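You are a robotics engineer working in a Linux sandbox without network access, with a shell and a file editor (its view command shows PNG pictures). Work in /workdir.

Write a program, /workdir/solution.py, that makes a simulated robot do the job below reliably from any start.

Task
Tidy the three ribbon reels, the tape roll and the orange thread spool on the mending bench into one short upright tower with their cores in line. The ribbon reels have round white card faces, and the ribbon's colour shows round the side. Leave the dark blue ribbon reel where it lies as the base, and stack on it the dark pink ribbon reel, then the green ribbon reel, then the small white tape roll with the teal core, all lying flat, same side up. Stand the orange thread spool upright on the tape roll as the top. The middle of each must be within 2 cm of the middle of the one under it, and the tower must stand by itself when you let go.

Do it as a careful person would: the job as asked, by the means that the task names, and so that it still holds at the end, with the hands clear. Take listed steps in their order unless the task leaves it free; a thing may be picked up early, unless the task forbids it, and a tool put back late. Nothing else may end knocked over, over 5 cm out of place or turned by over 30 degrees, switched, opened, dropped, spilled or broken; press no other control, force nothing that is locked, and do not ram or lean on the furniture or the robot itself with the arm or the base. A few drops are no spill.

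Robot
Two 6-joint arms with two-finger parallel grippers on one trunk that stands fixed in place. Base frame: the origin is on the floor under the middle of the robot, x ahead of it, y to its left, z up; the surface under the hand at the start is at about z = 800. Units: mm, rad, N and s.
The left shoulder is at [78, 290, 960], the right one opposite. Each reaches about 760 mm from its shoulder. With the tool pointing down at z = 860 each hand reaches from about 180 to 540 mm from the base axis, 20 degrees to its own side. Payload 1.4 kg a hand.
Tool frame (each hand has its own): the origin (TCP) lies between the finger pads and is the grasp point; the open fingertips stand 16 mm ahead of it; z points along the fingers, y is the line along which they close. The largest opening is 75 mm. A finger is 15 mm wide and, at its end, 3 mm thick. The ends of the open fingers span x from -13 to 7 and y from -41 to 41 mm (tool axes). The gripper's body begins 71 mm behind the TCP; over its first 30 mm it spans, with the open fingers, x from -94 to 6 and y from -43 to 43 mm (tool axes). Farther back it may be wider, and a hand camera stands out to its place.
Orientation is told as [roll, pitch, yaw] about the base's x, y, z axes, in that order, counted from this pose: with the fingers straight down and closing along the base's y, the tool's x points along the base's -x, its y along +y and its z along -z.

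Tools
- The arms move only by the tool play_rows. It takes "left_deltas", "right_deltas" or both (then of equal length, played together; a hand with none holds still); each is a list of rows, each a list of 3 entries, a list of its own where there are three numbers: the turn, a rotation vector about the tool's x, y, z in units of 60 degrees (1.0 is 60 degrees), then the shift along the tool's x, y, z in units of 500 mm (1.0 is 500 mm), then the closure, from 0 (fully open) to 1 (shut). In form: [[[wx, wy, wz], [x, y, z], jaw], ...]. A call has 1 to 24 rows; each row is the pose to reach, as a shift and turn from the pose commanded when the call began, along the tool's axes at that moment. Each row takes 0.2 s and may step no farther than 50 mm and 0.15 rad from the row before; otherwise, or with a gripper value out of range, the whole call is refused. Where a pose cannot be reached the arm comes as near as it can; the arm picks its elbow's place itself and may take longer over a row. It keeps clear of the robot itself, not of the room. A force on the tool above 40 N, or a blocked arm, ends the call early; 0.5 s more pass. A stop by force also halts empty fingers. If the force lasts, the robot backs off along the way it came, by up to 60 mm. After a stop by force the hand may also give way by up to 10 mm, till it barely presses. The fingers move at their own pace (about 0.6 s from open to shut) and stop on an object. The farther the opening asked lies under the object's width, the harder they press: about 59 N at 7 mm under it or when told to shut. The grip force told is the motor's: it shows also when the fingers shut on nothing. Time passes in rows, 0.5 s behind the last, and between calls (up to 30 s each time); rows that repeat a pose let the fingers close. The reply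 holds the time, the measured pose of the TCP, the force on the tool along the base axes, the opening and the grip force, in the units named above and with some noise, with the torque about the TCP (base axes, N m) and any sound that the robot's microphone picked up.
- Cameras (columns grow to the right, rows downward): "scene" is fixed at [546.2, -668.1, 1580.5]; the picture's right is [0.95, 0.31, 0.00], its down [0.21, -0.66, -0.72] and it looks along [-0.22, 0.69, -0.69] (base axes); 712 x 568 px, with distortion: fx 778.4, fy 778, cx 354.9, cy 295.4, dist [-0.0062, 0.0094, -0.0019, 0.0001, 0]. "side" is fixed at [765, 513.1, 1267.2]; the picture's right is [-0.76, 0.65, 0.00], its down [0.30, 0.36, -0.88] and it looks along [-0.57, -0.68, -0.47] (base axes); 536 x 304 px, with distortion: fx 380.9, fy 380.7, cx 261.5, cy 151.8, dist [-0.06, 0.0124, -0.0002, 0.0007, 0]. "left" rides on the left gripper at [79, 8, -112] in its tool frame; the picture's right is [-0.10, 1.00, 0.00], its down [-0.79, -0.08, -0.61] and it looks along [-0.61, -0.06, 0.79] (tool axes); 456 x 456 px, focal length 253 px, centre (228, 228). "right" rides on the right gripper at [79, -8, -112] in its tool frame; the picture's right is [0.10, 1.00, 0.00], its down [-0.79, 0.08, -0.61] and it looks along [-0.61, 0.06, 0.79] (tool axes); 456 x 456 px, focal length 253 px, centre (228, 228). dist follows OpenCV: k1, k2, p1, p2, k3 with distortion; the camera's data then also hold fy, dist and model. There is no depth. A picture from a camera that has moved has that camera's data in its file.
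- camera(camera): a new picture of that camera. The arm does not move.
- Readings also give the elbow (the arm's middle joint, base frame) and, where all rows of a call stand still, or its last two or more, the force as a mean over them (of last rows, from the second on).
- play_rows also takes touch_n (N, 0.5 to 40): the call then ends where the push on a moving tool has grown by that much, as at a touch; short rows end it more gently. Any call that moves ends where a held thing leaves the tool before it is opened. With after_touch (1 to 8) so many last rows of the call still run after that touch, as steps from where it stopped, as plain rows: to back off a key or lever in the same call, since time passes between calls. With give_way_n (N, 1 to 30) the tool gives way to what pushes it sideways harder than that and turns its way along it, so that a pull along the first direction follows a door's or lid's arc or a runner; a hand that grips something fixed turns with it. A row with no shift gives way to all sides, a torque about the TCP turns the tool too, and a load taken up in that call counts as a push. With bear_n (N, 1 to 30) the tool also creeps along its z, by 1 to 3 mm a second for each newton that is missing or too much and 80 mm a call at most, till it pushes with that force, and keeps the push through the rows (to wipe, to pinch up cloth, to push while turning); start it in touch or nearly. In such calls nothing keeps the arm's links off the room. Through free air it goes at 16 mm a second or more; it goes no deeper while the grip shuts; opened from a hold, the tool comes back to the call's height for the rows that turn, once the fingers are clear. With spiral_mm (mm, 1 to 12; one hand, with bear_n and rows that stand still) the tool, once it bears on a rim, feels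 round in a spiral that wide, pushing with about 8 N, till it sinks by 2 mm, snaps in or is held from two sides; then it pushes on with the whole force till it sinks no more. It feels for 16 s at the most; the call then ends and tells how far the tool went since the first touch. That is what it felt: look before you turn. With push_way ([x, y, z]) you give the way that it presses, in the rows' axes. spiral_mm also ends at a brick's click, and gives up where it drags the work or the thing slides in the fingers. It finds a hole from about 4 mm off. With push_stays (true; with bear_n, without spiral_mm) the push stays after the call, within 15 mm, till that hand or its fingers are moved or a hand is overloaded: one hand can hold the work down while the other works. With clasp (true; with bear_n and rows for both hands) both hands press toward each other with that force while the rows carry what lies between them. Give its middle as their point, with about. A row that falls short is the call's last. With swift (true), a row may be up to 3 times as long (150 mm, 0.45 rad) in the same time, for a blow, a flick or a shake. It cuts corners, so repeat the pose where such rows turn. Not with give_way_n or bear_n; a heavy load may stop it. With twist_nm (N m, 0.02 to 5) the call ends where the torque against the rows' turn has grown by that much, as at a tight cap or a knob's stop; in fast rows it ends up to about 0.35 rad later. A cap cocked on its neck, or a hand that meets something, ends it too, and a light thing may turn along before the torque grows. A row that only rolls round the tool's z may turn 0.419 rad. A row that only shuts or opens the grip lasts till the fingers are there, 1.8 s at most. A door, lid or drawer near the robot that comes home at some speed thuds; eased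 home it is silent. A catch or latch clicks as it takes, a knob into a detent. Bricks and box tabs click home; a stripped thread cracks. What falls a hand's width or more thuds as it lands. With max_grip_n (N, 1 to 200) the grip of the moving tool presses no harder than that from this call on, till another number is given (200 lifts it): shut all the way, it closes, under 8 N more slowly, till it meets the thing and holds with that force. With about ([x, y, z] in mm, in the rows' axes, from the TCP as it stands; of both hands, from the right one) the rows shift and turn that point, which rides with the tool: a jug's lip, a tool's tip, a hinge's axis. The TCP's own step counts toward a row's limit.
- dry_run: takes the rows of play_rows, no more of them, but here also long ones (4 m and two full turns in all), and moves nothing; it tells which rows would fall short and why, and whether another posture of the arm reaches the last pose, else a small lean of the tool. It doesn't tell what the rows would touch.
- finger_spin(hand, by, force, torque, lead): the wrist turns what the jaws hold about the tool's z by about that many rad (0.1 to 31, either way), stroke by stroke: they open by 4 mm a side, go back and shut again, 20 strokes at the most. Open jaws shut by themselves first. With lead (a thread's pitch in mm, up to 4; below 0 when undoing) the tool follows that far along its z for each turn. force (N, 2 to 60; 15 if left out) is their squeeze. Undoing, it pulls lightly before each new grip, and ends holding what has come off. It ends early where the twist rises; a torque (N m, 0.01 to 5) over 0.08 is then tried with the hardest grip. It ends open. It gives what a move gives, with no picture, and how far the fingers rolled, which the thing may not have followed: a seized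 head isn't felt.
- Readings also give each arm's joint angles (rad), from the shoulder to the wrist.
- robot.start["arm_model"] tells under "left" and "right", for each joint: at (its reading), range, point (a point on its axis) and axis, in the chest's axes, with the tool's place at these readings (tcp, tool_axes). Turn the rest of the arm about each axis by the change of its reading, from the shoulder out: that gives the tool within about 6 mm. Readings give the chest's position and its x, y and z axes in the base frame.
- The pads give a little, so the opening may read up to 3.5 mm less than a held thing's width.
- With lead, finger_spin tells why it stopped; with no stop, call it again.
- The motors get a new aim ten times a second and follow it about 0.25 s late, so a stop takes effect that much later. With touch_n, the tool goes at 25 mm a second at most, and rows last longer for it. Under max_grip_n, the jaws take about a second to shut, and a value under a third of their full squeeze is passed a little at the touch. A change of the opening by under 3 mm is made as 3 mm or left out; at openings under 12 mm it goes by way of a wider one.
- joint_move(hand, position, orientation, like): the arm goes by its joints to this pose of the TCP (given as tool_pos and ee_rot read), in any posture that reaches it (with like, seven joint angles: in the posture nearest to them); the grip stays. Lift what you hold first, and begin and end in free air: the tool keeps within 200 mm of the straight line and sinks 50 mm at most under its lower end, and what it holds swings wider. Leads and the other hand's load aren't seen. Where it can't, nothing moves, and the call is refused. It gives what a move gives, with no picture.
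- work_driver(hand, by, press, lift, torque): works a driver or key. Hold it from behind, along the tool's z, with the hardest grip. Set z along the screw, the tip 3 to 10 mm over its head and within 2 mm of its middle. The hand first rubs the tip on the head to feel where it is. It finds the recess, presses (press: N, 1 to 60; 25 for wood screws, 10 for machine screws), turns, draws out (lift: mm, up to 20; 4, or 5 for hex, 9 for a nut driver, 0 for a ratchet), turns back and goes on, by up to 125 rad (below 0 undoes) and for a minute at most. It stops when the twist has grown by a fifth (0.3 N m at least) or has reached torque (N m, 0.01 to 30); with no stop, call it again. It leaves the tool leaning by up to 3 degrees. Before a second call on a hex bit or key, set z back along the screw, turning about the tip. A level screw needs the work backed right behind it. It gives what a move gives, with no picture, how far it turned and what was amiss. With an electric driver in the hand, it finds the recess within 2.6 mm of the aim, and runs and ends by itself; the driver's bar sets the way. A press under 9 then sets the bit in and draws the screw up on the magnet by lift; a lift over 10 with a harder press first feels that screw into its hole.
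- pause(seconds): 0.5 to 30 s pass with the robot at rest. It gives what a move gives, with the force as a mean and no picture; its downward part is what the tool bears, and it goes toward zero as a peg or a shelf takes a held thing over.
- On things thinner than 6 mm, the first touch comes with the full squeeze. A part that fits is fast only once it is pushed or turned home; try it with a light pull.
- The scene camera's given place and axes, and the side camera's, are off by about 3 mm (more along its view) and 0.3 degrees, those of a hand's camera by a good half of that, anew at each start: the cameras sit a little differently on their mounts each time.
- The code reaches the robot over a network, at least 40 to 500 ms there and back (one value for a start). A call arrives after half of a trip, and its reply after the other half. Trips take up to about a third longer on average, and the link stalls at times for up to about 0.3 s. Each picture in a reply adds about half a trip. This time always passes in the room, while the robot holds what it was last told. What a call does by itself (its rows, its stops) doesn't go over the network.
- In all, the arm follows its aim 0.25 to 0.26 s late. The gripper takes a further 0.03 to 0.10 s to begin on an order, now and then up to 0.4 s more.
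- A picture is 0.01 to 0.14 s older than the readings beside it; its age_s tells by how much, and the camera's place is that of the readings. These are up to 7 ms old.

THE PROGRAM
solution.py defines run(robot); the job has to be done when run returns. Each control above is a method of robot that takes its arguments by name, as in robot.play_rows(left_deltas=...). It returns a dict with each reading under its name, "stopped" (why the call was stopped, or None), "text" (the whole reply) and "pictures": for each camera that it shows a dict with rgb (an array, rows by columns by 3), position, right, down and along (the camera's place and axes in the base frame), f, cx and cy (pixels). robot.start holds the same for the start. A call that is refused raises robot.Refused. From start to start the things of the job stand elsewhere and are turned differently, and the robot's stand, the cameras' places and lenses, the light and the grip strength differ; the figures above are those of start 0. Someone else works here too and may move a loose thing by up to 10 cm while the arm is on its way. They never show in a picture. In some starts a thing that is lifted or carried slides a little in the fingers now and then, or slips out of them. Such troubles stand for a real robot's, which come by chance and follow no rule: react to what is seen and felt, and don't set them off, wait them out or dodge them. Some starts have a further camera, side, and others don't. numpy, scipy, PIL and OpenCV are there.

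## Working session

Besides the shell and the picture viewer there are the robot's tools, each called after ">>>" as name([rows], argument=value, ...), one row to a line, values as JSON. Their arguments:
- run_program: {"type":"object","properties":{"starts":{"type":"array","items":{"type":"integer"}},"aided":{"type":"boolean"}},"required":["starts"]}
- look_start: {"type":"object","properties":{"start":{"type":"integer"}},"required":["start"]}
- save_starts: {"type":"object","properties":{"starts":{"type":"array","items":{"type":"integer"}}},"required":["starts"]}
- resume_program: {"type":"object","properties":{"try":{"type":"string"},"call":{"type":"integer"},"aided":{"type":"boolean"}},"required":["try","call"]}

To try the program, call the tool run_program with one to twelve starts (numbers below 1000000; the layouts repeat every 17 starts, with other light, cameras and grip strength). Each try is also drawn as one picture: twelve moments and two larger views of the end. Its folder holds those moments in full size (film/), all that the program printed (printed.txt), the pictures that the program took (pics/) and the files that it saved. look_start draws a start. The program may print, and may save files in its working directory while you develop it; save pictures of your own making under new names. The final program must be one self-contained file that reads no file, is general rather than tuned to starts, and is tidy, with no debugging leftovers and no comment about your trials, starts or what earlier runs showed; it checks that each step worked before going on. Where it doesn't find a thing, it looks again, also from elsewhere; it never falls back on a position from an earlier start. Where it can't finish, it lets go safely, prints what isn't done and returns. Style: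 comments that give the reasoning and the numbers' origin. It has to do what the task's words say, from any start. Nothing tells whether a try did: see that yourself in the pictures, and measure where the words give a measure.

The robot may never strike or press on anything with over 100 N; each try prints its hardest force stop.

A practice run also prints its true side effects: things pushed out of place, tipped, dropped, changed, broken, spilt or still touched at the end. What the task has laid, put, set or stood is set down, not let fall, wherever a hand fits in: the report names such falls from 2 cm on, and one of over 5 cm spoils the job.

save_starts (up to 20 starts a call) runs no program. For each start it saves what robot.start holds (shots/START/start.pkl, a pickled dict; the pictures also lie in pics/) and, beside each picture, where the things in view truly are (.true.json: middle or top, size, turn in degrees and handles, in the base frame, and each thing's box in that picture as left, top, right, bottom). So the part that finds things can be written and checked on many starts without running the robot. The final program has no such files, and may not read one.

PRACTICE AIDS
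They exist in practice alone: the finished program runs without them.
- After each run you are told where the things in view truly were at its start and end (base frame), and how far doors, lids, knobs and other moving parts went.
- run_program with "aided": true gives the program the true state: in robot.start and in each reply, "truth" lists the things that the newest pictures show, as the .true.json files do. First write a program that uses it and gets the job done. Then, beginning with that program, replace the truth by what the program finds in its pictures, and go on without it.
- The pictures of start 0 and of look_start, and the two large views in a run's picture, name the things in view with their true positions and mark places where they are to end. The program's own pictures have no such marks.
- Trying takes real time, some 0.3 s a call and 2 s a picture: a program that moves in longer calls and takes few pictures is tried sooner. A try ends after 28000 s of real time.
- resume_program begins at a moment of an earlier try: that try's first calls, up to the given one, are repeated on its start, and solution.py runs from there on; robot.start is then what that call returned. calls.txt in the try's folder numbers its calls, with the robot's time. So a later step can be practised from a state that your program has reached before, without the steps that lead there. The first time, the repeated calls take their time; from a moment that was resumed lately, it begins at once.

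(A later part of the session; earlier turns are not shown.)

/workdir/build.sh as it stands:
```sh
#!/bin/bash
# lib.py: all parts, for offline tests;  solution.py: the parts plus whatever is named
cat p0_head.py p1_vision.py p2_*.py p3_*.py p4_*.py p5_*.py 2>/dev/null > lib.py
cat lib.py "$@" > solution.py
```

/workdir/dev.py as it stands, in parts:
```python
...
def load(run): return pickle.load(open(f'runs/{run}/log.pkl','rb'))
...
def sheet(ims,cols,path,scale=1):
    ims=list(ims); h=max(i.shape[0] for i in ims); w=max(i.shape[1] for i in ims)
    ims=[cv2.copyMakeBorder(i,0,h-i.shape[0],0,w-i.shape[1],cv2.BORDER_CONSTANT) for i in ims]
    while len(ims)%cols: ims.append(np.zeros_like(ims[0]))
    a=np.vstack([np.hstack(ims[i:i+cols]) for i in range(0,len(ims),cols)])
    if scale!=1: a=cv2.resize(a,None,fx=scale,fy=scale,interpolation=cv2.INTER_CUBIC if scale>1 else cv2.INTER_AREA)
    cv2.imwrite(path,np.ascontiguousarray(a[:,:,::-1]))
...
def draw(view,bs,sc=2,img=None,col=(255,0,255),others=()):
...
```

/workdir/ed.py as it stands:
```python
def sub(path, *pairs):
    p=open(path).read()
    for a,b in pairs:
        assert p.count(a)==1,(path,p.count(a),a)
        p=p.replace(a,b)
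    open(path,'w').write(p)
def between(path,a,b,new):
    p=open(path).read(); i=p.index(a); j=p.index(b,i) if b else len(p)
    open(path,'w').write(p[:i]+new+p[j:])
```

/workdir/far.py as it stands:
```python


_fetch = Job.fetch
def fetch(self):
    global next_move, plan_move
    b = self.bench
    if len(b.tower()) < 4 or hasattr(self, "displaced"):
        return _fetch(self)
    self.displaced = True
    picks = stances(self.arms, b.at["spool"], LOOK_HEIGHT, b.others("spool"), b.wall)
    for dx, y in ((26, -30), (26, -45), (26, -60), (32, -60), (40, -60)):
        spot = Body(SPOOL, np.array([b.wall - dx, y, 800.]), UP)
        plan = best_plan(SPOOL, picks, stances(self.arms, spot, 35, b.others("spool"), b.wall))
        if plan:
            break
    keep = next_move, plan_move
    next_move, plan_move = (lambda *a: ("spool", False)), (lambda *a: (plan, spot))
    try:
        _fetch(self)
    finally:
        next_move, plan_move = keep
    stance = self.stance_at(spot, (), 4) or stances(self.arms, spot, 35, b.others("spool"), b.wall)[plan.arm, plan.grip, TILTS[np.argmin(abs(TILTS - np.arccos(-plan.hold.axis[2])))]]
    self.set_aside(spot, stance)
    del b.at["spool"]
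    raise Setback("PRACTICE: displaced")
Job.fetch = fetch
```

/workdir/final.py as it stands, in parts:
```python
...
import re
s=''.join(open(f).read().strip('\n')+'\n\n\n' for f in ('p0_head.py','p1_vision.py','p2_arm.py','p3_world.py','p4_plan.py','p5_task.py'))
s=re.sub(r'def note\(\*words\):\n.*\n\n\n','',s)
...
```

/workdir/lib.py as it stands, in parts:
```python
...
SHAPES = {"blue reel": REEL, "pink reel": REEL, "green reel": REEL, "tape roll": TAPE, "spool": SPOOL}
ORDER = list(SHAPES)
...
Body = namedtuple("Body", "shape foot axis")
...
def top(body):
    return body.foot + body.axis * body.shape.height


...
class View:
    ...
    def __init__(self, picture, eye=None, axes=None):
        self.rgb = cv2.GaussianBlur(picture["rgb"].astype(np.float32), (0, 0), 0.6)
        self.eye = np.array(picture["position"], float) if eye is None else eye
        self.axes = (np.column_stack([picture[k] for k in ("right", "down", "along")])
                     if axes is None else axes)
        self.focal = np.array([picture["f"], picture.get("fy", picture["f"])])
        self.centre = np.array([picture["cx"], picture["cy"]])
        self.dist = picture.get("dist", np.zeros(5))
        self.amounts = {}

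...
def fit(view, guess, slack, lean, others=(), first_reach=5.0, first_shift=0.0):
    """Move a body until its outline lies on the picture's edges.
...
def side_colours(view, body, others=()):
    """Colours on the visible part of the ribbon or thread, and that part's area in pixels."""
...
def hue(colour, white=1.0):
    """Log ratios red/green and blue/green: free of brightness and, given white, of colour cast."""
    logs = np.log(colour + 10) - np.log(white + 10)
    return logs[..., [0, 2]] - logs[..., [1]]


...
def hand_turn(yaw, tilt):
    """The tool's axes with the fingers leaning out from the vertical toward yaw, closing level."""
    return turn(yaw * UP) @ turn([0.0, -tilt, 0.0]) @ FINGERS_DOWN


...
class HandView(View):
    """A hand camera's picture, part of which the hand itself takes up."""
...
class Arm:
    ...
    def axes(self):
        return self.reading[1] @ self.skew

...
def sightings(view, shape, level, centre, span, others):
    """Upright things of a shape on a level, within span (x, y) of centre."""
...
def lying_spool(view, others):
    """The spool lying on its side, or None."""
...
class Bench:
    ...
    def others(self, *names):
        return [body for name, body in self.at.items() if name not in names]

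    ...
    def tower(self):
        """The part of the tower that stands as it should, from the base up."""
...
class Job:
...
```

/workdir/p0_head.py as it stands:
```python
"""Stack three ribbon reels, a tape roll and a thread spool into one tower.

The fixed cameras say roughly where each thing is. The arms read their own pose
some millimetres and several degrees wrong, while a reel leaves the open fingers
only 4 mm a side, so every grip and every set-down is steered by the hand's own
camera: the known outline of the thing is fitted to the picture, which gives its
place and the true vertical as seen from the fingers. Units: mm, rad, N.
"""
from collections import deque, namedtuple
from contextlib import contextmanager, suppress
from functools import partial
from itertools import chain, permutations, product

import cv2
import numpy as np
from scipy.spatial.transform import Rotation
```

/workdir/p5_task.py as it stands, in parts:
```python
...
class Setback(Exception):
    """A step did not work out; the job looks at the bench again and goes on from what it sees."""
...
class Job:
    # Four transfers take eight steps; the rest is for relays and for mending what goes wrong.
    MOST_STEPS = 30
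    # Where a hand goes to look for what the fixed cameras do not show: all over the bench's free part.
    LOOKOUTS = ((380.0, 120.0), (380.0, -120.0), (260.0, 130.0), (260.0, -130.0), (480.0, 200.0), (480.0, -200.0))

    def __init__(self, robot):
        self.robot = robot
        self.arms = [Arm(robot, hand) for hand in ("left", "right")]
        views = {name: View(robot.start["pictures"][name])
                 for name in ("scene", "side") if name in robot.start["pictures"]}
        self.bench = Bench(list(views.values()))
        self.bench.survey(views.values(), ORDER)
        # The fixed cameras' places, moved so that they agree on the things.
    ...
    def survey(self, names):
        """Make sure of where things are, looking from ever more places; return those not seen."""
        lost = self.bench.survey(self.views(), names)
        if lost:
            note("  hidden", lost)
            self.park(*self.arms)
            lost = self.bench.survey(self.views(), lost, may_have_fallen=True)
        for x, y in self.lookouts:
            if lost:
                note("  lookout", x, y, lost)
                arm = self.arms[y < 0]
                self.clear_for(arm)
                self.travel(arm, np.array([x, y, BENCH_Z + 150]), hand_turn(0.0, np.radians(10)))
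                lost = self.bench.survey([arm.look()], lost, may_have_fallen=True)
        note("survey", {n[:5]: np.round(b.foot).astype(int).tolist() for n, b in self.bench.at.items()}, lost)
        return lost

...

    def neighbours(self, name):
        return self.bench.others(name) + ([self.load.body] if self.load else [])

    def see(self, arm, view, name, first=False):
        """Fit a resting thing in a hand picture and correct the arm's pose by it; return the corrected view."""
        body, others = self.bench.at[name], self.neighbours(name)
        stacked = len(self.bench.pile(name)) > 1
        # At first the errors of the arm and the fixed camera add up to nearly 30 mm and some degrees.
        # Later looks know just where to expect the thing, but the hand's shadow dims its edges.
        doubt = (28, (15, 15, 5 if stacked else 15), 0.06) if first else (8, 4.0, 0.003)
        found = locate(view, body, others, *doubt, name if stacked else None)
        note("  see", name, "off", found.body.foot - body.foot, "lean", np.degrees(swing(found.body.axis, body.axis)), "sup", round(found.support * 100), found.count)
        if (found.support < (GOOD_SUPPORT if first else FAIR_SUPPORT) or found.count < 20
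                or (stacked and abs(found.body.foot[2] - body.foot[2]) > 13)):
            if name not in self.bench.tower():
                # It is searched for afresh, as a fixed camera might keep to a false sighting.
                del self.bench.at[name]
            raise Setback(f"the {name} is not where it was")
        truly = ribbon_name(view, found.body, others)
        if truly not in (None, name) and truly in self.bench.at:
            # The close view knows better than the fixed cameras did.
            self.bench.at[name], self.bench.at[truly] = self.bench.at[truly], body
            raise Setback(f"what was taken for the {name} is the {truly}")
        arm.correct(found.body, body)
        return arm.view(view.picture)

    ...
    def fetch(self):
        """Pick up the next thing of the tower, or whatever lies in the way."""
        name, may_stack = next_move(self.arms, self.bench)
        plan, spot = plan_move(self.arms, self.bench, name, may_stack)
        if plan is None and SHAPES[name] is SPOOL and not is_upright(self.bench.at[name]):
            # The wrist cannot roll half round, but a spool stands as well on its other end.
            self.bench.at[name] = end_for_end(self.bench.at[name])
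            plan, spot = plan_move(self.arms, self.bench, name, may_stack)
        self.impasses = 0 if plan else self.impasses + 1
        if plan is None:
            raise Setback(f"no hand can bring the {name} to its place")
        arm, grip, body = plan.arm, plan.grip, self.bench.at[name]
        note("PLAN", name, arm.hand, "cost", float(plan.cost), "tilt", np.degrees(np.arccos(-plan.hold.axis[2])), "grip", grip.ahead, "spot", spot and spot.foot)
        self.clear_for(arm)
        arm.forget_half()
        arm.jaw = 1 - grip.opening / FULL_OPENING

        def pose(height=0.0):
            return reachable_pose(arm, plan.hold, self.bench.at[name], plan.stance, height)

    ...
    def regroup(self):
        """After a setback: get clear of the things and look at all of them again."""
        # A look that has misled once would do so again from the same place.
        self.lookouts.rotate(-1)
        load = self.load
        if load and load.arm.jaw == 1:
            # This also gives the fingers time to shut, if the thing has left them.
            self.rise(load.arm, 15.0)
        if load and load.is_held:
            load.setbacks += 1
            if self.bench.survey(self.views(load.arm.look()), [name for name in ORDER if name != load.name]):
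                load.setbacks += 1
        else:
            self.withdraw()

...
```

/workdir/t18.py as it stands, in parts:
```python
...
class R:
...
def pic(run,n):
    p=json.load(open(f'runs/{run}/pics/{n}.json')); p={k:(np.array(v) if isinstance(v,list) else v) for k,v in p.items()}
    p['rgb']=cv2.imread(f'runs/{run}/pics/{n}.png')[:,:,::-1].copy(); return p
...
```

View /workdir/viz/a.png

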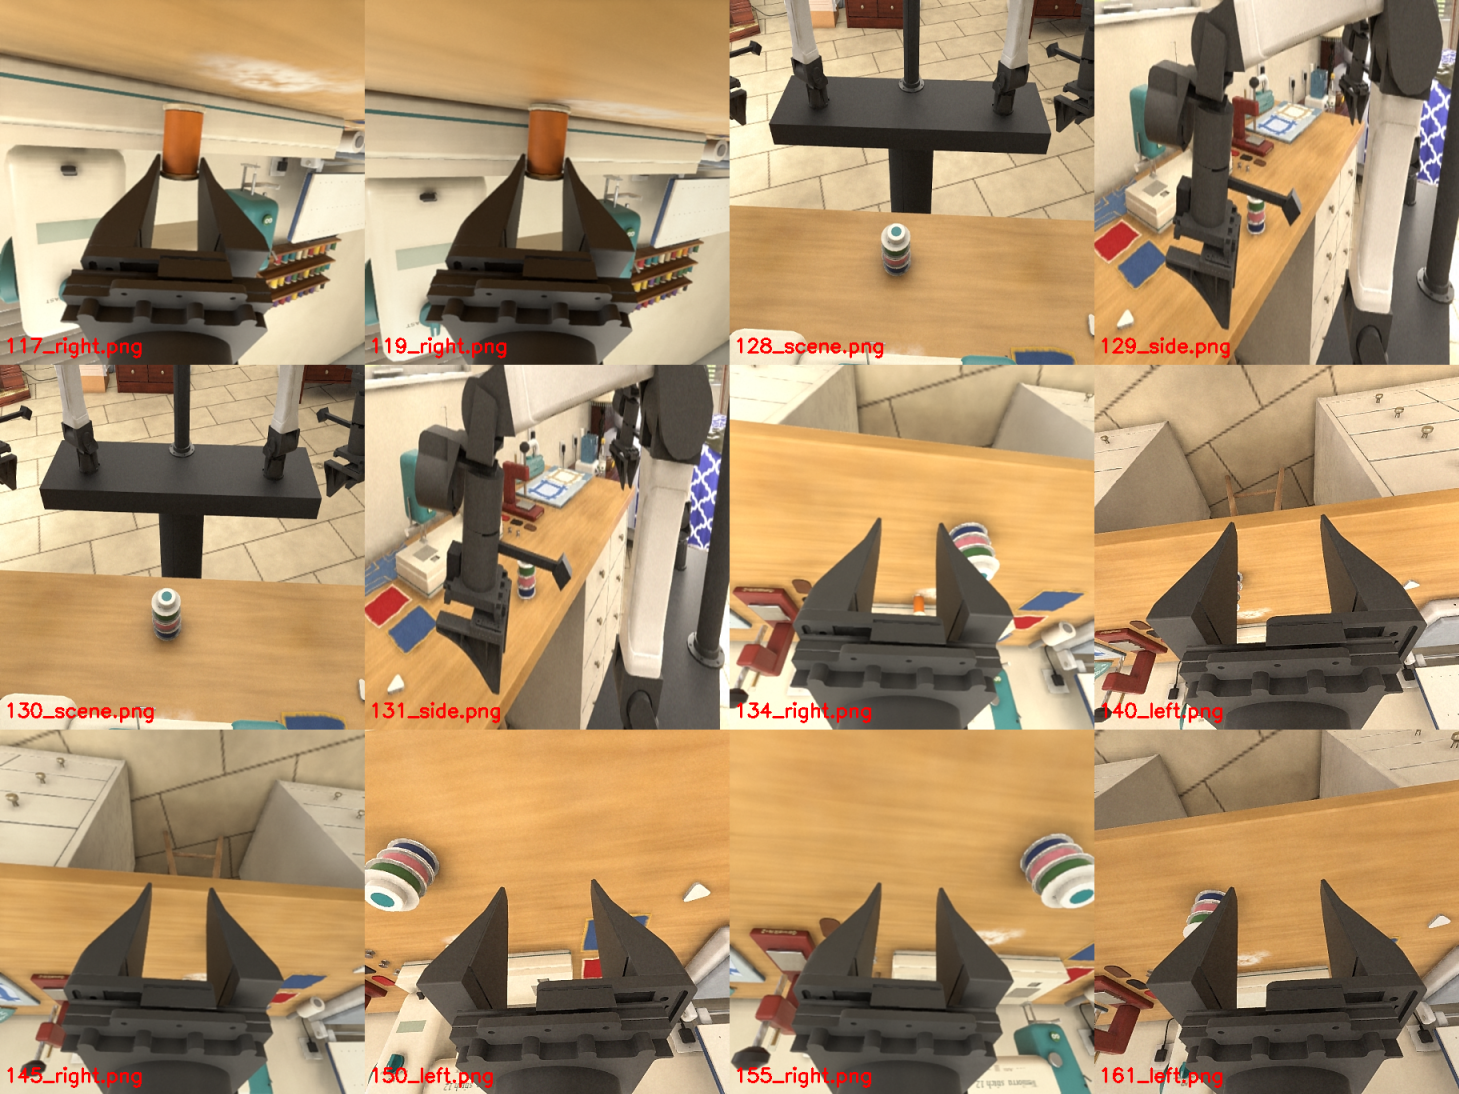

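```bash
cd /workdir && python3 - <<'EOF'
from ed import sub
sub('p5_task.py',('''    # Where a hand goes to look for what the fixed cameras do not show: all over the bench's free part.
    LOOKOUTS = ((380.0, 120.0), (380.0, -120.0), (260.0, 130.0), (260.0, -130.0), (480.0, 200.0), (480.0, -200.0))
''','''    # Where a hand goes to look for what the fixed cameras do not show: x, y and its lean in degrees.
    # Leaning by 40, it sees the 300 mm ahead of it past its fingers; by 10, the bench under it.
    LOOKOUTS = ((520, -150, 40), (380, -120, 10), (260, -130, 10), (480, -200, 10),
                (520, 150, 40), (380, 120, 10), (260, 130, 10), (480, 200, 10))
'''),('''        for x, y in self.lookouts:
''','''        for x, y, tilt in self.lookouts:
'''),('''hand_turn(0.0, np.radians(10)))
                lost =''','''hand_turn(0.0, np.radians(tilt)))
                lost ='''),
('''        if plan is None:
            raise Setback(f"no hand''','''        if plan is None:
            self.forget(name)
            raise Setback(f"no hand'''),
('''            if name not in self.bench.tower():
                # It is searched for afresh, as a fixed camera might keep to a false sighting.
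                del self.bench.at[name]
''','''            self.forget(name)
'''),
('''    def neighbours(self, name):
''','''    def forget(self, name):
        """Have a loose thing searched for afresh, as a mere check might keep to a false sighting."""
        if name not in self.bench.tower():
            del self.bench.at[name]

    def neighbours(self, name):
'''),
('''        self.lookouts.rotate(-1)
''','''        self.lookouts.rotate(len(self.lookouts) // 2 if self.impasses else -1)
''') )
sub('p5_task.py',('''        self.lookouts.rotate(len(self.lookouts) // 2 if self.impasses else -1)
''','''        self.lookouts.rotate(-1)
'''))
EOF
grep -n "def survey" -A22 p5_task.py; ./build.sh far.py
```

```text
95:    def survey(self, names):
96-        """Make sure of where things are, looking from ever more places; return those not seen."""
97-        lost = self.bench.survey(self.views(), names)
98-        if lost:
99-            note("  hidden", lost)
100-            self.park(*self.arms)
101-            lost = self.bench.survey(self.views(), lost, may_have_fallen=True)
102-        for x, y, tilt in self.lookouts:
103-            if lost:
104-                note("  lookout", x, y, lost)
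105-                arm = self.arms[y < 0]
106-                self.clear_for(arm)
107-                self.travel(arm, np.array([x, y, BENCH_Z + 150]), hand_turn(0.0, np.radians(tilt)))
108-                lost = self.bench.survey([arm.look()], lost, may_have_fallen=True)
109-        note("survey", {n[:5]: np.round(b.foot).astype(int).tolist() for n, b in self.bench.at.items()}, lost)
110-        return lost
111-
112-    def glance(self, names, *hand_views):
113-        """Look whether loose things have been moved meanwhile. What the arm hides is taken to have stayed."""
114-        before, tower = dict(self.bench.at), self.bench.tower()
115-        names = [name for name in names if name not in tower or len(tower) == 1]
116-        self.bench.survey(self.views(*hand_views), names)
117-        return [name for name in names if apart(before[name].foot, self.bench.at[name].foot) > 15]
```

>>> run_program(starts=[18,35,69])

```text
start 18: the program ran to its end; ended at 330 s after 157 calls; force stops 0; side effects: none; picture: runs/021_start18/film.png
truly, at the start (base frame, mm): ribbon reel middle [417.0, -60.0, 812.0], turned -178.0 degrees; ribbon reel middle [526.0, -7.0, 812.0], turned -34.0 degrees; ribbon reel middle [430.0, 237.0, 812.0], turned 155.0 degrees; surgical tape roll middle [550.0, 154.0, 806.0], turned -13.0 degrees; thread spool middle [692.0, -112.0, 825.0], turned -136.0 degrees
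truly, at the end (base frame, mm): ribbon reel middle [523.0, -11.0, 836.0], turned 179.0 degrees; ribbon reel middle [526.0, -7.0, 812.0], turned -34.0 degrees; ribbon reel middle [522.0, -10.0, 860.0], turned 131.0 degrees; surgical tape roll middle [523.0, -12.0, 878.0], turned -30.0 degrees; thread spool middle [759.0, -67.0, 825.0], turned -133.0 degrees; tailor chalk middle [643.0, 429.0, 803.0], turned 110.0 degrees
truly, parts that move: sewing machine power switch turns from 0 (shut) to 36 (open) degrees: -0 at the start, -0 to -0 on the way, -0 at the end; sewing speed dial turns from 0 (shut) to 120 (open) degrees: 60 at the start, 60 to 60 on the way, 60 at the end; sewing start button slides from 0 (shut) to 3 (open) mm: -0 at the start, -0 to -0 on the way, -0 at the end; presser foot slides from 0 (shut) to 26 (open) mm: 0.1 at the start, 0.1 to 0.1 on the way, 0.1 at the end; mending chest top right drawer slides from 0 (shut) to 384 (open) mm: 0 at the start, 0 to 0 on the way, 0 at the end; bobbin winder lever turns from 0 (shut) to 36 (open) degrees: -0 at the start, -0 to -0 on the way, -0 at the end; eyelet press plunger slides from 0 (shut) to 29 (open) mm: -0 at the start, -0 to -0 on the way, -0 at the end; bobbin winder turns from 0 (shut) to 360 (open) degrees: 0 at the start, 0 to 0 on the way, 0 at the end
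 93 70 w 40.9
  held off [-0.  0. -0.] lean [ 0.  -0.1  0. ] sup 90 90 54 w 40.9
  see green reel off [ -2.3 -13.8   1.6] lean [ 0.2  0.5 -0. ] sup 97 72
  held off [-0.  0. -0.] lean [-0.1 -0.1  0. ] sup 94 94 46 w 40.9
  see green reel off [-0.5 -1.   0.7] lean [ 0.  0. -0.] sup 100 67
   miss [ 1.9  0.3 -0.9]
  held off [-0.  0. -0.] lean [ 0.1  0.1 -0. ] sup 95 95 41 w 40.9
   down [ 0.1 -1.3  1. ]
   down [ 0.1 -1.3  1. ]
  measure tape roll [1.9 0.1 1.4] sup 100 46
survey {'spool': [691, -108, 800], 'blue ': [526, -4, 800], 'pink ': [523, -6, 824], 'green': [523, -5, 848], 'tape ': [524, -6, 872]} []
PLAN spool right cost 64.9 tilt 65.0 grip 11.0 spot [755. -60. 800.]
  see spool off [-0.6  0.9 -3.9] lean [-1.2 -0.8  0. ] sup 95 70
  see spool off [ 2.  -2.1 -0.4] lean [-0.  0.  0.] sup 96 82
   miss [-1.3  2.5 -0.7]
  see spool off [ 0.3 -0.1  0.3] lean [ 0.  0. -0.] sup 94 80
   miss [0.9 0.3 1.3]
  see spool off [ 1.3  0.6 -0.4] lean [-0. -0.  0.] sup 87 77
   miss [-2.2 -0.6  1. ]
  see spool off [-0.5  0.3 -0. ] lean [-0. -0.  0.] sup 91 81
   miss [ 1.9 -1.5  2.3]
  see spool off [ 0.4 -0.2  0.1] lean [ 0. -0.  0.] sup 88 78
   miss [ 0.9 -2.   0.8]
  held off [1.9 0.3 3.2] lean [ 0.1 -0.3  0. ] sup 67 87 79 w 29.0
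  held off [ 0.  0. -0.] lean [-0.1  0.1  0. ] sup 84 84 74 w 29.0
  held off [-0.  0. -0.] lean [-0.1  0.2  0. ] sup 82 82 72 w 29.0
   down [ 0.4 -0.3  3.4]
   down [ 0.4 -0.3  3.4]
Setback: PRACTICE: displaced
  hidden ['spool']
  lookout 380 -120 ['spool']
  lookout 260 -130 ['spool']
  lookout 480 -200 ['spool']
  lookout 520 150 ['spool']
survey {'blue ': [526, -4, 800], 'pink ': [523, -6, 824], 'green': [523, -5, 848], 'tape ': [524, -6, 872], 'spool': [759, -51, 800]} []
Setback: no hand can bring the spool to its place
  hidden ['spool']
  lookout 260 -130 ['spool']
  lookout 480 -200 ['spool']
survey {'blue ': [526, -4, 800], 'pink ': [523, -6, 824], 'green': [523, -5, 848], 'tape ': [524, -6, 872], 'spool': [752, -410, 815]} []
Setback: no hand can bring the spool to its place
  hidden ['spool']
  lookout 480 -200 ['spool']
survey {'blue ': [526, -4, 800], 'pink ': [523, -6, 824], 'green': [523, -5, 848], 'tape ': [524, -6, 872], 'spool': [752, -405, 815]} []
Setback: no hand can bring the spool to its place
  hidden ['spool']
  lookout 520 150 ['spool']
survey {'blue ': [526, -4, 800], 'pink ': [523, -6, 824], 'green': [523, -5, 848], 'tape ': [524, -6, 872], 'spool': [761, -52, 800]} []
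Not done: spool not in the tower.

start 35: the program crashed; ended at 155 s after 91 calls; force stops 0; side effects: spool is still touched; picture: runs/021_start35/film.png
truly, at the start (base frame, mm): ribbon reel middle [417.0, -60.0, 812.0], turned -178.0 degrees; ribbon reel middle [526.0, -7.0, 812.0], turned -34.0 degrees; ribbon reel middle [430.0, 237.0, 812.0], turned 155.0 degrees; surgical tape roll middle [550.0, 154.0, 806.0], turned -13.0 degrees; thread spool middle [692.0, -112.0, 825.0], turned -136.0 degrees
truly, at the end (base frame, mm): ribbon reel middle [522.0, -10.0, 836.0], turned 169.0 degrees; ribbon reel middle [526.0, -7.0, 812.0], turned -34.0 degrees; ribbon reel middle [521.0, -10.0, 860.0], turned 134.0 degrees; surgical tape roll middle [522.0, -10.0, 878.0], turned -24.0 degrees; thread spool middle [681.0, -113.0, 842.0], turned -135.0 degrees; sewing machine power switch middle [821.0, -145.0, 882.0], turned to -0.0 degrees (shut 0.0, open 36.0); empty bobbin middle [750.0, -260.0, 806.0], turned 90.0 degrees; empty bobbin middle [800.0, -260.0, 806.0], turned 90.0 degrees; sewing speed dial middle [822.0, -145.0, 1010.0], turned to 60.0 degrees (shut 0.0, open 120.0); empty bobbin middle [850.0, -260.0, 806.0], turned 90.0 degrees; leather tag middle [730.0, -340.0, 802.0], turned 87.0 degrees; sewing machine middle [900.0, 0.0, 948.0], turned -90.0 degrees; leather tag middle [815.0, -340.0, 802.0], turned 96.0 degrees; sewing machine handwheel middle [900.0, -212.0, 1020.0], turned to 0.0 degrees (shut 0.0, open 360.0); thimble middle [940.0, -250.0, 811.0], turned 90.0 degrees; bobbin winder lever middle [897.0, -165.0, 1090.0], turned to -0.0 degrees (shut 0.0, open 36.0)
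truly, parts that move: sewing speed dial turns from 0 (shut) to 120 (open) degrees: 60 at the start, 60 to 60 on the way, 60 at the end; sewing machine power switch turns from 0 (shut) to 36 (open) degrees: -0 at the start, -0 to -0 on the way, -0 at the end; sewing start button slides from 0 (shut) to 3 (open) mm: -0 at the start, -0 to -0 on the way, -0 at the end; presser foot slides from 0 (shut) to 26 (open) mm: 0.1 at the start, 0.1 to 0.1 on the way, 0.1 at the end; mending chest top right drawer slides from 0 (shut) to 384 (open) mm: 0 at the start, 0 to 0 on the way, 0 at the end; eyelet press plunger slides from 0 (shut) to 29 (open) mm: -0 at the start, -0 to -0 on the way, -0 at the end; sewing machine handwheel turns from 0 (shut) to 360 (open) degrees: 0 at the start, 0 to 0 on the way, 0 at the end; bobbin winder lever turns from 0 (shut) to 36 (open) degrees: -0 at the start, -0 to -0 on the way, -0 at the end
[-0. -0.  0.] sup 100 75
   miss [1.7 1.4 1.9]
  see tape roll off [-0.6 -1.7  0.2] lean [-0. -0.  0.] sup 100 75
   miss [2.7 1.5 2. ]
  see tape roll off [-0.2 -0.7  1.1] lean [-0.  0.  0.] sup 100 75
   miss [-1.2  1.1 -3.3]
  see tape roll off [-0.4 -0.7 -0.9] lean [-0.  0.  0.] sup 97 73
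   miss [0.7 0.3 2.8]
  see tape roll off [-0.1  0.3 -0.2] lean [-0.  0.  0.] sup 97 73
   miss [ 1.2  0.3 -0.2]
  held off [0.2 0.  3.1] lean [-0.5 -0.9  0. ] sup 25 92 69 w 41.1
  held off [-0.  0. -0.] lean [ 0.1 -0.   0. ] sup 82 82 50 w 40.7
  see green reel off [ -1.9 -10.2   2.1] lean [ 0.6  0.1 -0. ] sup 99 78
  held off [-0.  0. -0.] lean [-0.1 -0.3  0. ] sup 86 86 42 w 40.7
  see green reel off [-0.6 -0.5  0.3] lean [-0.   0.1  0. ] sup 100 62
   miss [-0.4 -0.1 -0.2]
  held off [-0.  0. -0.] lean [ 0.2  0.3 -0. ] sup 91 91 41 w 40.7
   down [0.3 0.2 1.6]
   down [0.3 0.2 1.6]
  measure tape roll [1.7 0.2 1.2] sup 100 46
survey {'spool': [692, -116, 800], 'blue ': [526, -11, 800], 'pink ': [522, -12, 824], 'green': [522, -10, 848], 'tape ': [524, -10, 872]} []
PLAN spool right cost 67.5 tilt 65.0 grip 11.0 spot [757. -60. 800.]
  see spool off [-1.4  5.8 -3.7] lean [-1.4 -0.6  0. ] sup 97 74
  see spool off [ 0.7  1.  -0.7] lean [-0.1  0.1  0. ] sup 100 85
   miss [-1.2 -0.4  0.9]
  see spool off [-0.5  0.2 -0.6] lean [-0. -0.  0.] sup 87 77
   miss [0.7 0.3 0.7]
  held off [-0.6 -0.2 -1.7] lean [-0.2 -0.1  0. ] sup 82 82 73 w 28.9
Traceback (most recent call last):
  File "solution.py", line 1632, in run
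    job.build()
    ~~~~~~~~~^^
  File "solution.py", line 1617, in build
    if not self.step():
           ~~~~~~~~~^^
  File "solution.py", line 1608, in step
    self.fetch()
    ~~~~~~~~~~^^
  File "solution.py", line 1656, in fetch
    stance = self.stance_at(spot, (), 4) or stances(self.arms, spot, 35, b.others("spool"), b.wall)[plan.arm, plan.grip, TILTS[np.argmin(abs(TILTS - np.arccos(-plan.hold.axis[2])))]]
                                            ~~~~~~~~~~~~~~~~~~~~~~~~~~~~~~~~~~~~~~~~~~~~~~~~~~~~~~~^^^^^^^^^^^^^^^^^^^^^^^^^^^^^^^^^^^^^^^^^^^^^^^^^^^^^^^^^^^^^^^^^^^^^^^^^^^^^^^^^^^
KeyError: (<<run_path>.Arm object at 0x7fc6a3465090>, Grip(ahead=11.0, tips=36.0, opening=42.0, leeway=2.2, cost=22), np.float64(1.1344640137963142))

start 69: the program crashed; ended at 151 s after 89 calls; force stops 0; side effects: spool is still touched; picture: runs/021_start69/film.png
truly, at the start (base frame, mm): ribbon reel middle [417.0, -60.0, 812.0], turned -179.0 degrees; ribbon reel middle [526.0, -7.0, 812.0], turned -34.0 degrees; ribbon reel middle [430.0, 237.0, 812.0], turned 155.0 degrees; surgical tape roll middle [550.0, 154.0, 806.0], turned -13.0 degrees; thread spool middle [692.0, -112.0, 825.0], turned -136.0 degrees
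truly, at the end (base frame, mm): ribbon reel middle [527.0, -10.0, 836.0], turned 179.0 degrees; ribbon reel middle [526.0, -7.0, 812.0], turned -34.0 degrees; ribbon reel middle [526.0, -8.0, 860.0], turned 131.0 degrees; surgical tape roll middle [528.0, -11.0, 878.0], turned -30.0 degrees; thread spool middle [684.0, -117.0, 844.0], turned -136.0 degrees; sewing machine power switch middle [820.0, -145.0, 882.0], turned to -0.0 degrees (shut 0.0, open 36.0); empty bobbin middle [750.0, -260.0, 806.0], turned 90.0 degrees; empty bobbin middle [800.0, -260.0, 806.0], turned 90.0 degrees; sewing speed dial middle [822.0, -145.0, 1010.0], turned to 60.0 degrees (shut 0.0, open 120.0); empty bobbin middle [850.0, -260.0, 806.0], turned 90.0 degrees; leather tag middle [730.0, -340.0, 802.0], turned 87.0 degrees; sewing machine middle [900.0, 0.0, 948.0], turned -90.0 degrees; leather tag middle [815.0, -340.0, 802.0], turned 96.0 degrees; sewing machine handwheel middle [900.0, -212.0, 1020.0], turned to 0.0 degrees (shut 0.0, open 360.0); thimble middle [940.0, -250.0, 811.0], turned 90.0 degrees; wound bobbin middle [842.0, 140.0, 852.0], turned 90.0 degrees
truly, parts that move: sewing machine power switch turns from 0 (shut) to 36 (open) degrees: -0 at the start, -0 to -0 on the way, -0 at the end; sewing speed dial turns from 0 (shut) to 120 (open) degrees: 60 at the start, 60 to 60 on the way, 60 at the end; sewing start button slides from 0 (shut) to 3 (open) mm: -0 at the start, -0 to -0 on the way, -0 at the end; mending chest top right drawer slides from 0 (shut) to 384 (open) mm: 0 at the start, 0 to 0 on the way, 0 at the end; presser foot slides from 0 (shut) to 26 (open) mm: 0.1 at the start, 0.1 to 0.1 on the way, 0.1 at the end; eyelet press plunger slides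 from 0 (shut) to 29 (open) mm: -0 at the start, -0 to -0 on the way, -0 at the end; bobbin winder turns from 0 (shut) to 360 (open) degrees: 0 at the start, 0 to 0 on the way, 0 at the end; sewing machine handwheel turns from 0 (shut) to 360 (open) degrees: 0 at the start, 0 to 0 on the way, 0 at the end
 0.  0. -0.] sup 100 75
   miss [3.5 1.5 3.2]
  see tape roll off [-0.1 -1.5  1.1] lean [ 0.  0. -0.] sup 100 75
   miss [-1.8  1.3 -1.7]
  see tape roll off [-0.7 -0.6 -1. ] lean [ 0.  0. -0.] sup 97 73
   miss [ 2.2 -0.5  3.8]
  see tape roll off [-0.2  0.2  0.4] lean [ 0.  0. -0.] sup 95 71
   miss [-1.  -0.6 -1.9]
  held off [0.  0.1 1.3] lean [-0.3 -0.7  0. ] sup 92 92 69 w 41.2
  held off [ 0.  0. -0.] lean [-0.   0.1  0. ] sup 82 82 49 w 41.2
  see green reel off [ -1.3 -12.5   1.2] lean [ 0.3  0.4 -0. ] sup 96 78
  held off [-0. -0. -0.] lean [ 0.4  0.2 -0. ] sup 87 87 45 w 41.2
  see green reel off [ 0.1 -0.9  0.5] lean [ 0.1  0.1 -0. ] sup 99 66
   miss [2.  0.7 3.3]
  held off [-0. -0. -0.] lean [ 0.2  0.4 -0. ] sup 89 89 41 w 41.2
   down [ 1.3 -0.8  1.2]
   down [ 1.3 -0.8  1.2]
  measure tape roll [ 1.  -1.5  1.4] sup 100 45
survey {'spool': [691, -107, 800], 'blue ': [526, -2, 800], 'pink ': [527, -4, 824], 'green': [527, -2, 848], 'tape ': [528, -5, 872]} []
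PLAN spool right cost 64.3 tilt 65.0 grip 11.0 spot [763. -60. 800.]
  see spool off [-0.6  1.8 -4.9] lean [-1.7 -0.9  0. ] sup 96 55
  see spool off [ 1.5 -2.  -0.2] lean [-0.  0.  0.] sup 92 78
   miss [ 0.2  3.1 -0. ]
  see spool off [ 0.3 -0.1  0. ] lean [-0.   0.1  0. ] sup 94 80
   miss [0.8 0.9 0.4]
  see spool off [ 0.6  0.4 -0.3] lean [ 0. -0.  0.] sup 92 82
   miss [-0.9 -0.8  1.4]
  held off [ 0.3 -0.3 -0.3] lean [-0.2 -0.5  0. ] sup 90 90 80 w 28.8
Traceback (most recent call last):
  File "solution.py", line 1632, in run
    job.build()
    ~~~~~~~~~^^
  File "solution.py", line 1617, in build
    if not self.step():
           ~~~~~~~~~^^
  File "solution.py", line 1608, in step
    self.fetch()
    ~~~~~~~~~~^^
  File "solution.py", line 1656, in fetch
    stance = self.stance_at(spot, (), 4) or stances(self.arms, spot, 35, b.others("spool"), b.wall)[plan.arm, plan.grip, TILTS[np.argmin(abs(TILTS - np.arccos(-plan.hold.axis[2])))]]
                                            ~~~~~~~~~~~~~~~~~~~~~~~~~~~~~~~~~~~~~~~~~~~~~~~~~~~~~~~^^^^^^^^^^^^^^^^^^^^^^^^^^^^^^^^^^^^^^^^^^^^^^^^^^^^^^^^^^^^^^^^^^^^^^^^^^^^^^^^^^^
KeyError: (<<run_path>.Arm object at 0x7f5a34b9d090>, Grip(ahead=11.0, tips=36.0, opening=42.0, leeway=2.2, cost=22), np.float64(1.1344640137963142))
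```

```bash
cd /workdir && python3 final.py && cat > t21.py <<'EOF'
from t18 import *
import glob
j=L.Job(R(pickle.load(open('shots/1/start.pkl','rb')))); b=j.bench; print(b.wall)
for n in L.ORDER[1:4]: b.at[n]=L.Body(L.SHAPES[n],L.top(b.at[b.tower()[-1]]),L.UP)
del b.at['spool']
def handview(arm,p):
    ca=np.column_stack([p[k] for k in('right','down','along')]); axes=ca@arm.camera_axes.T
    place=p['position']-axes@np.array([79,8*arm.side,-112.])
    return L.HandView(p,place,axes,56.,arm.camera,arm.camera_axes)
ims=[]
for f in sorted(glob.glob('runs/021_start18/pics/*.png'))[-24:]:
    n=f.split('/')[-1][:-4]
    if 'left' not in n and 'right' not in n: continue
    p=pic('021_start18',n)
    if p['position'][2]<950: continue
    v=handview(j.arms['right' in n],p)
    up=L.sightings(v,L.SPOOL,800,L.BENCH_MIDDLE,L.BENCH_SPAN,b.others()); ly=L.lying_spool(v,b.others())
    print(n,p['position'],[u.foot for u in up],ly and (ly.foot,ly.axis))
    if ly:
        f_=L.fit(v,ly,1,0.01,b.others(),2.0); print('   sup',f_.support,f_.count,'hue',L.hue(np.median(L.side_colours(v,ly,b.others())[0],axis=0)),np.median(L.side_colours(v,ly,b.others())[0],axis=0))
    for u in up: print('   hue',L.hue(np.median(L.side_colours(v,u,b.others())[0],axis=0)),np.median(L.side_colours(v,u,b.others())[0],axis=0))
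    im=draw(v,up+([ly] if ly else []),sc=1); cv2.putText(im,n,(5,440),0,.8,(255,0,0),2); ims.append(im)
sheet(ims,4,'viz/a.png',.9)
EOF
cat p0_head.py p1_vision.py p2_arm.py p3_world.py p4_plan.py p5_task.py > lib.py; python3 t21.py; sed -n 150,420p p1_vision.py
```

```text
797.0
134_right [ 285.6 -138.  1044.2] [] None
137_right [ 165.8 -147.6 1044.8] [] None
140_right [ 384.8 -217.6 1045.1] [] None
146_left [382.1 139.5 985.9] [] None
157_right [ 168.4 -147.8 1043.8] [] None
160_right [ 385.2 -216.3 1045. ] [] None
169_right [ 386.1 -217.7 1045.8] [] None
180_left [381.6 139.5 987.7] [] None
    carried = ()

    def __init__(self, picture, eye=None, axes=None):
        self.rgb = cv2.GaussianBlur(picture["rgb"].astype(np.float32), (0, 0), 0.6)
        self.eye = np.array(picture["position"], float) if eye is None else eye
        self.axes = (np.column_stack([picture[k] for k in ("right", "down", "along")])
                     if axes is None else axes)
        self.focal = np.array([picture["f"], picture.get("fy", picture["f"])])
        self.centre = np.array([picture["cx"], picture["cy"]])
        self.dist = picture.get("dist", np.zeros(5))
        self.amounts = {}

    def project(self, points):
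        local = (points - self.eye) @ self.axes
        x, y = (np.clip(local[..., i] / np.maximum(local[..., 2], 1.0), -2, 2) for i in (0, 1))
        k1, k2, p1, p2, k3 = self.dist
        r2 = x * x + y * y
        gain = 1 + r2 * (k1 + r2 * (k2 + r2 * k3))
        bent = np.stack([x * gain + 2 * p1 * x * y + p2 * (r2 + 2 * x * x),
                         y * gain + p1 * (r2 + 2 * y * y) + 2 * p2 * x * y], axis=-1)
        return bent * self.focal + self.centre

    def shows(self, points, others=()):
        pixels = self.project(points)
        seen = np.all((pixels > 2) & (pixels < np.array(self.rgb.shape[1::-1]) - 3), axis=-1)
        for other in chain(others, self.carried):
            seen &= ~behind(other, hull(other.shape), self.eye, points, 1.5)
        return seen

    def sample(self, pixels, cue=None):
        """Colours, or a cue's amount, at an array of pixels (rows by columns by 2)."""
        if cue and cue not in self.amounts:
            # The offset keeps grain in dark places from looking like contrast.
            self.amounts[cue] = np.maximum(cue.amount(*cv2.split(self.rgb)), 0) + 25
        return cv2.remap(self.amounts[cue] if cue else self.rgb, pixels.astype(np.float32), None,
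                         cv2.INTER_LINEAR, borderMode=cv2.BORDER_REPLICATE)

    def scale(self, point):
        """Pixels per millimetre at a point."""
        return self.focal[0] / max((point - self.eye) @ self.axes[:, 2], 1.0)


def edge_offsets(view, pixels, normals, cue, reach, any_change=None):
    """How far along each outward normal the cue's edge lies, and its relative contrast.

    For the points marked in any_change, every change of colour counts as an edge.
    """
    steps = np.arange(-np.ceil(2 * reach) - 3, np.ceil(2 * reach) + 3.5) / 2
    spots = pixels[:, None] + steps[None, :, None] * normals[:, None]
    profile = view.sample(spots, cue)
    fall = cue.sign * (profile[:, :-4] - profile[:, 4:])
    if any_change is not None and any_change.any():
        colours = view.sample(spots[any_change])
        fall[any_change] = np.abs(colours[:, :-4] - colours[:, 4:]).max(axis=2)
    steps = steps[2:-2]
    peaks = (fall[:, 1:-1] >= fall[:, :-2]) & (fall[:, 1:-1] >= fall[:, 2:])
    nearness = np.exp(-0.5 * (steps[1:-1] / reach) ** 2)
    row = np.arange(len(pixels))
    at = 1 + np.argmax(np.where(peaks, fall[:, 1:-1] * nearness, -1e9), axis=1)
    before, best, after = fall[row, at - 1], fall[row, at], fall[row, at + 1]
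    vertex = np.clip((after - before) / np.maximum(4 * best - 2 * before - 2 * after, 1e-6), -1, 1)
    contrast = 2 * best / (profile[row, at] + profile[row, at + 4])
    return steps[at] + vertex / 2, np.where(peaks.any(axis=1), contrast, 0.0)


def edges_of(view, body, others):
    """For each part: its cue, the outline points that the body itself leaves open, their image normals."""
    for part in body.shape.parts:
        points, directions = outline(body, part, view.eye)
        keep = np.ones(len(points), bool)
        for cover in body.shape.parts:
            if cover is not part and cover.high > cover.low:
                keep &= ~behind(body, cover, view.eye, points, 0.7)
        if part.cue is WHITE:
            # White in front of another thing's white makes no edge to trust. The near rim
            # of a face has its own ribbon or thread behind it, and stays.
            beyond = view.eye + 3 * (points - view.eye)
            backed = behind(body, body.shape.parts[1], view.eye, beyond, 0.0) & (body.shape is not TAPE)
            for other in others:
                keep &= backed | ~(behind(other, hull(other.shape), view.eye, beyond, 1.0)
                                   & ~behind(other, hull(other.shape), view.eye, points, 0.0))
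        if keep.any():
            points, pixels = points[keep], view.project(points[keep])
            normals = (view.project(points + 0.2 * directions[keep]) - pixels)[:, ::-1] * [1, -1]
            normals /= np.linalg.norm(normals, axis=1, keepdims=True) + 1e-12
            inside = view.project(body.foot + body.axis * (part.low + part.high) / 2)
            yield part.cue, points, normals * np.sign(np.sum(normals * (pixels - inside), axis=1, keepdims=True))


def match_edges(view, body, others, reach):
    """For the visible outline: points, image normals, offsets to the edges, contrasts."""
    found = []
    sight = view.eye - body.foot
    sight = sight - body.axis * (sight @ body.axis)
    for cue, points, normals in edges_of(view, body, others):
        seen = view.shows(points, others)
        if seen.any():
            points, normals = points[seen], normals[seen]
            # From a hand's low camera a face's far rim may lie against anything, also against
            # the sewing machine, which is brighter than the card; and the hand shades the spool's ends.
            dim = (((points - body.foot) @ sight < 0) | (body.shape is SPOOL)) & (cue is WHITE and view.by_hand)
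            found.append((points, normals, *edge_offsets(view, view.project(points), normals, cue, reach, dim)))
    return [np.concatenate(column) for column in zip(*found)] if found else None


def pixel_gradients(view, points, normals):
    """How far each point's image moves along its normal per millimetre of shift."""
    local = (points - view.eye) @ view.axes
    inward = -np.sum(normals * local[:, :2], axis=1) / local[:, 2]
    return np.column_stack([normals, inward]) * (view.focal[0] / local[:, 2:]) @ view.axes.T


# support: the share of the visible outline that lies on edges; count: how many points do.
Fit = namedtuple("Fit", "body support count")
MIN_CONTRAST = 0.06


def fit(view, guess, slack, lean, others=(), first_reach=5.0, first_shift=0.0):
    """Move a body until its outline lies on the picture's edges.

    slack (mm, along x, y, z) and lean (rad) are how far off the guess may well be. At first,
    edges are looked for within first_reach (mm) of the guess as moved by first_shift.
    """
    body = guess._replace(foot=guess.foot + first_shift)
    stiffness = 1 / np.r_[np.broadcast_to(slack, 3), lean, lean, lean] ** 2
    widest = max(first_reach * view.scale(middle(guess)), 2.0)
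    for reach in np.r_[np.geomspace(widest, 2.0, 6), 2.0, 2.0]:
        edges = match_edges(view, body, others, reach)
        if edges is None:
            return Fit(guess, 0.0, 0)
        points, normals, offsets, contrasts = edges
        gradients = pixel_gradients(view, points, normals)
        slopes = np.hstack([gradients, np.cross(points - middle(body), gradients)])
        gone = np.r_[middle(body) - middle(guess), swing(guess.axis, body.axis)]
        trust = np.clip((contrasts - MIN_CONTRAST) / 0.15, 0, 1)
        step = np.zeros(6)
        for _ in range(4):
            # Edges that belong to something else fade out as their misfit grows.
            misfit = (offsets - slopes @ step) / (0.5 * reach)
            weights = trust / (1 + misfit ** 2) ** 2 / (0.4 * reach) ** 2
            step = np.linalg.solve(slopes.T * weights @ slopes + np.diag(stiffness),
                                   slopes.T @ (weights * offsets) - stiffness * gone)
        axis = turn(step[3:]) @ body.axis
        body = Body(body.shape, middle(body) + step[:3] - axis * body.shape.height / 2, axis)
    # The rims are polygons, up to 0.6 mm off a circle.
    allowed = max(1.0, 0.8 * view.scale(middle(body)))
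    good = (np.abs(offsets - slopes @ step) < allowed) & (contrasts > MIN_CONTRAST)
    return Fit(body, float(good.mean()), int(good.sum()))


def likely_places(view, marks, level, centre, span, count):
    """The places on a level, within span (x, y) of centre, that show a thing's marks best.

    The picture is resampled as seen from above, where each mark is a plain circle.
    """
    cell = 2.0
    rim = int(max(mark.outer for mark in marks) / cell) + 1
    xs, ys = (centre[i] + cell * np.arange(-int(span[i] / cell) - rim, int(span[i] / cell) + rim + 1)
              for i in (0, 1))
    score = np.zeros((len(xs) - 2 * rim, len(ys) - 2 * rim), np.float32)
    for mark in marks:
        grid = np.stack(np.meshgrid(xs, ys, [level + mark.level], indexing="ij"), axis=-1)[:, :, 0]
        plan = mark.cue.sign * np.log(view.sample(view.project(grid), mark.cue))
        plan = cv2.GaussianBlur(plan, (0, 0), 0.7)
        plan[~view.shows(grid.reshape(-1, 3)).reshape(plan.shape)] = np.nan
        for spoke in ring(16):
            (i, j), (k, m) = (rim + np.round(r * spoke[:2] / cell).astype(int)
                              for r in (mark.inner, mark.outer))
            change = (plan[i:i + score.shape[0], j:j + score.shape[1]]
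                      - plan[k:k + score.shape[0], m:m + score.shape[1]])
            score += np.nan_to_num(np.tanh(change / 0.3)) / (16 * len(marks))
    score = cv2.GaussianBlur(score, (0, 0), 1.2)
    peaks = np.argwhere((score == cv2.dilate(score, np.ones((11, 11)))) & (score > 0.25))
    peaks = sorted(peaks, key=lambda peak: -score[tuple(peak)])[:count]
    return [np.array([xs[i + rim], ys[j + rim], level]) for i, j in peaks]


def likely_shifts(view, body, others, span, count):
    """Shifts of a body, up to span, that lay most of its outline on edges.

    They are level for a fixed camera, and across the line of sight for a hand's, whose height is unsure.
    """
    steps = 2.0 * np.arange(-(span // 2), span // 2 + 1)
    shifts = np.stack(np.meshgrid(steps, steps, [0.0], indexing="ij"), axis=-1).reshape(-1, 3)
    if view.by_hand:
        shifts = shifts @ turn(swing(UP, unit(view.eye - middle(body)))).T
    score = np.zeros(len(shifts), np.float32)
    for cue, points, normals in edges_of(view, body, others):
        moved = points[::2] + shifts[:, None]
        pixels, step = view.project(moved), 2.0 * normals[::2]
        change = cue.sign * np.log(view.sample(pixels - step, cue) / view.sample(pixels + step, cue))
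        seen = view.shows(moved.reshape(-1, 3), others).reshape(change.shape)
        score += np.sum(seen * np.tanh(change / 0.3), axis=1)
    score = cv2.GaussianBlur(score.reshape(len(steps), -1), (0, 0), 0.7)
    peaks = np.flatnonzero(score == cv2.dilate(score, np.ones((5, 5))))
    return shifts[peaks[np.argsort(-score.ravel()[peaks])[:count]]]


def face_colour(view, body, radius, others=()):
    """Median colour of a circle on the top face, or None where it is hidden."""
    points = top(body) - 0.6 * body.axis + radius * ring(24) @ turn(swing(UP, body.axis)).T
    points = points[view.shows(points, others)]
    return np.median(view.sample(view.project(points)[None])[0], axis=0) if len(points) > 3 else None


def side_colours(view, body, others=()):
    """Colours on the visible part of the ribbon or thread, and that part's area in pixels."""
    cap, band = body.shape.parts[:2]
    spokes = ring(48) @ turn(swing(UP, body.axis)).T
    facing = spokes @ unit(view.eye - middle(body))
    spokes, facing = spokes[facing > 0.6 * facing.max()], facing.max()
    levels = np.arange(band.low + 1.5, band.high, 1.0)
    points = (body.foot + band.radius * spokes[:, None] + np.outer(levels, body.axis)).reshape(-1, 3)
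    scale = view.scale(middle(body))
    # Stay a pixel and a half off the face's rim, whose white bleeds into the band.
    points = points[view.shows(points, others) & ~behind(body, cap, view.eye, points, 1.5 / scale)]
    if not len(points):
        return np.zeros((0, 3)), 0.0
    area = len(points) * 2 * np.pi * band.radius / 48 * facing * scale ** 2
    return view.sample(view.project(points)[None])[0], area


def hue(colour, white=1.0):
    """Log ratios red/green and blue/green: free of brightness and, given white, of colour cast."""
    logs = np.log(colour + 10) - np.log(white + 10)
    return logs[..., [0, 2]] - logs[..., [1]]
```

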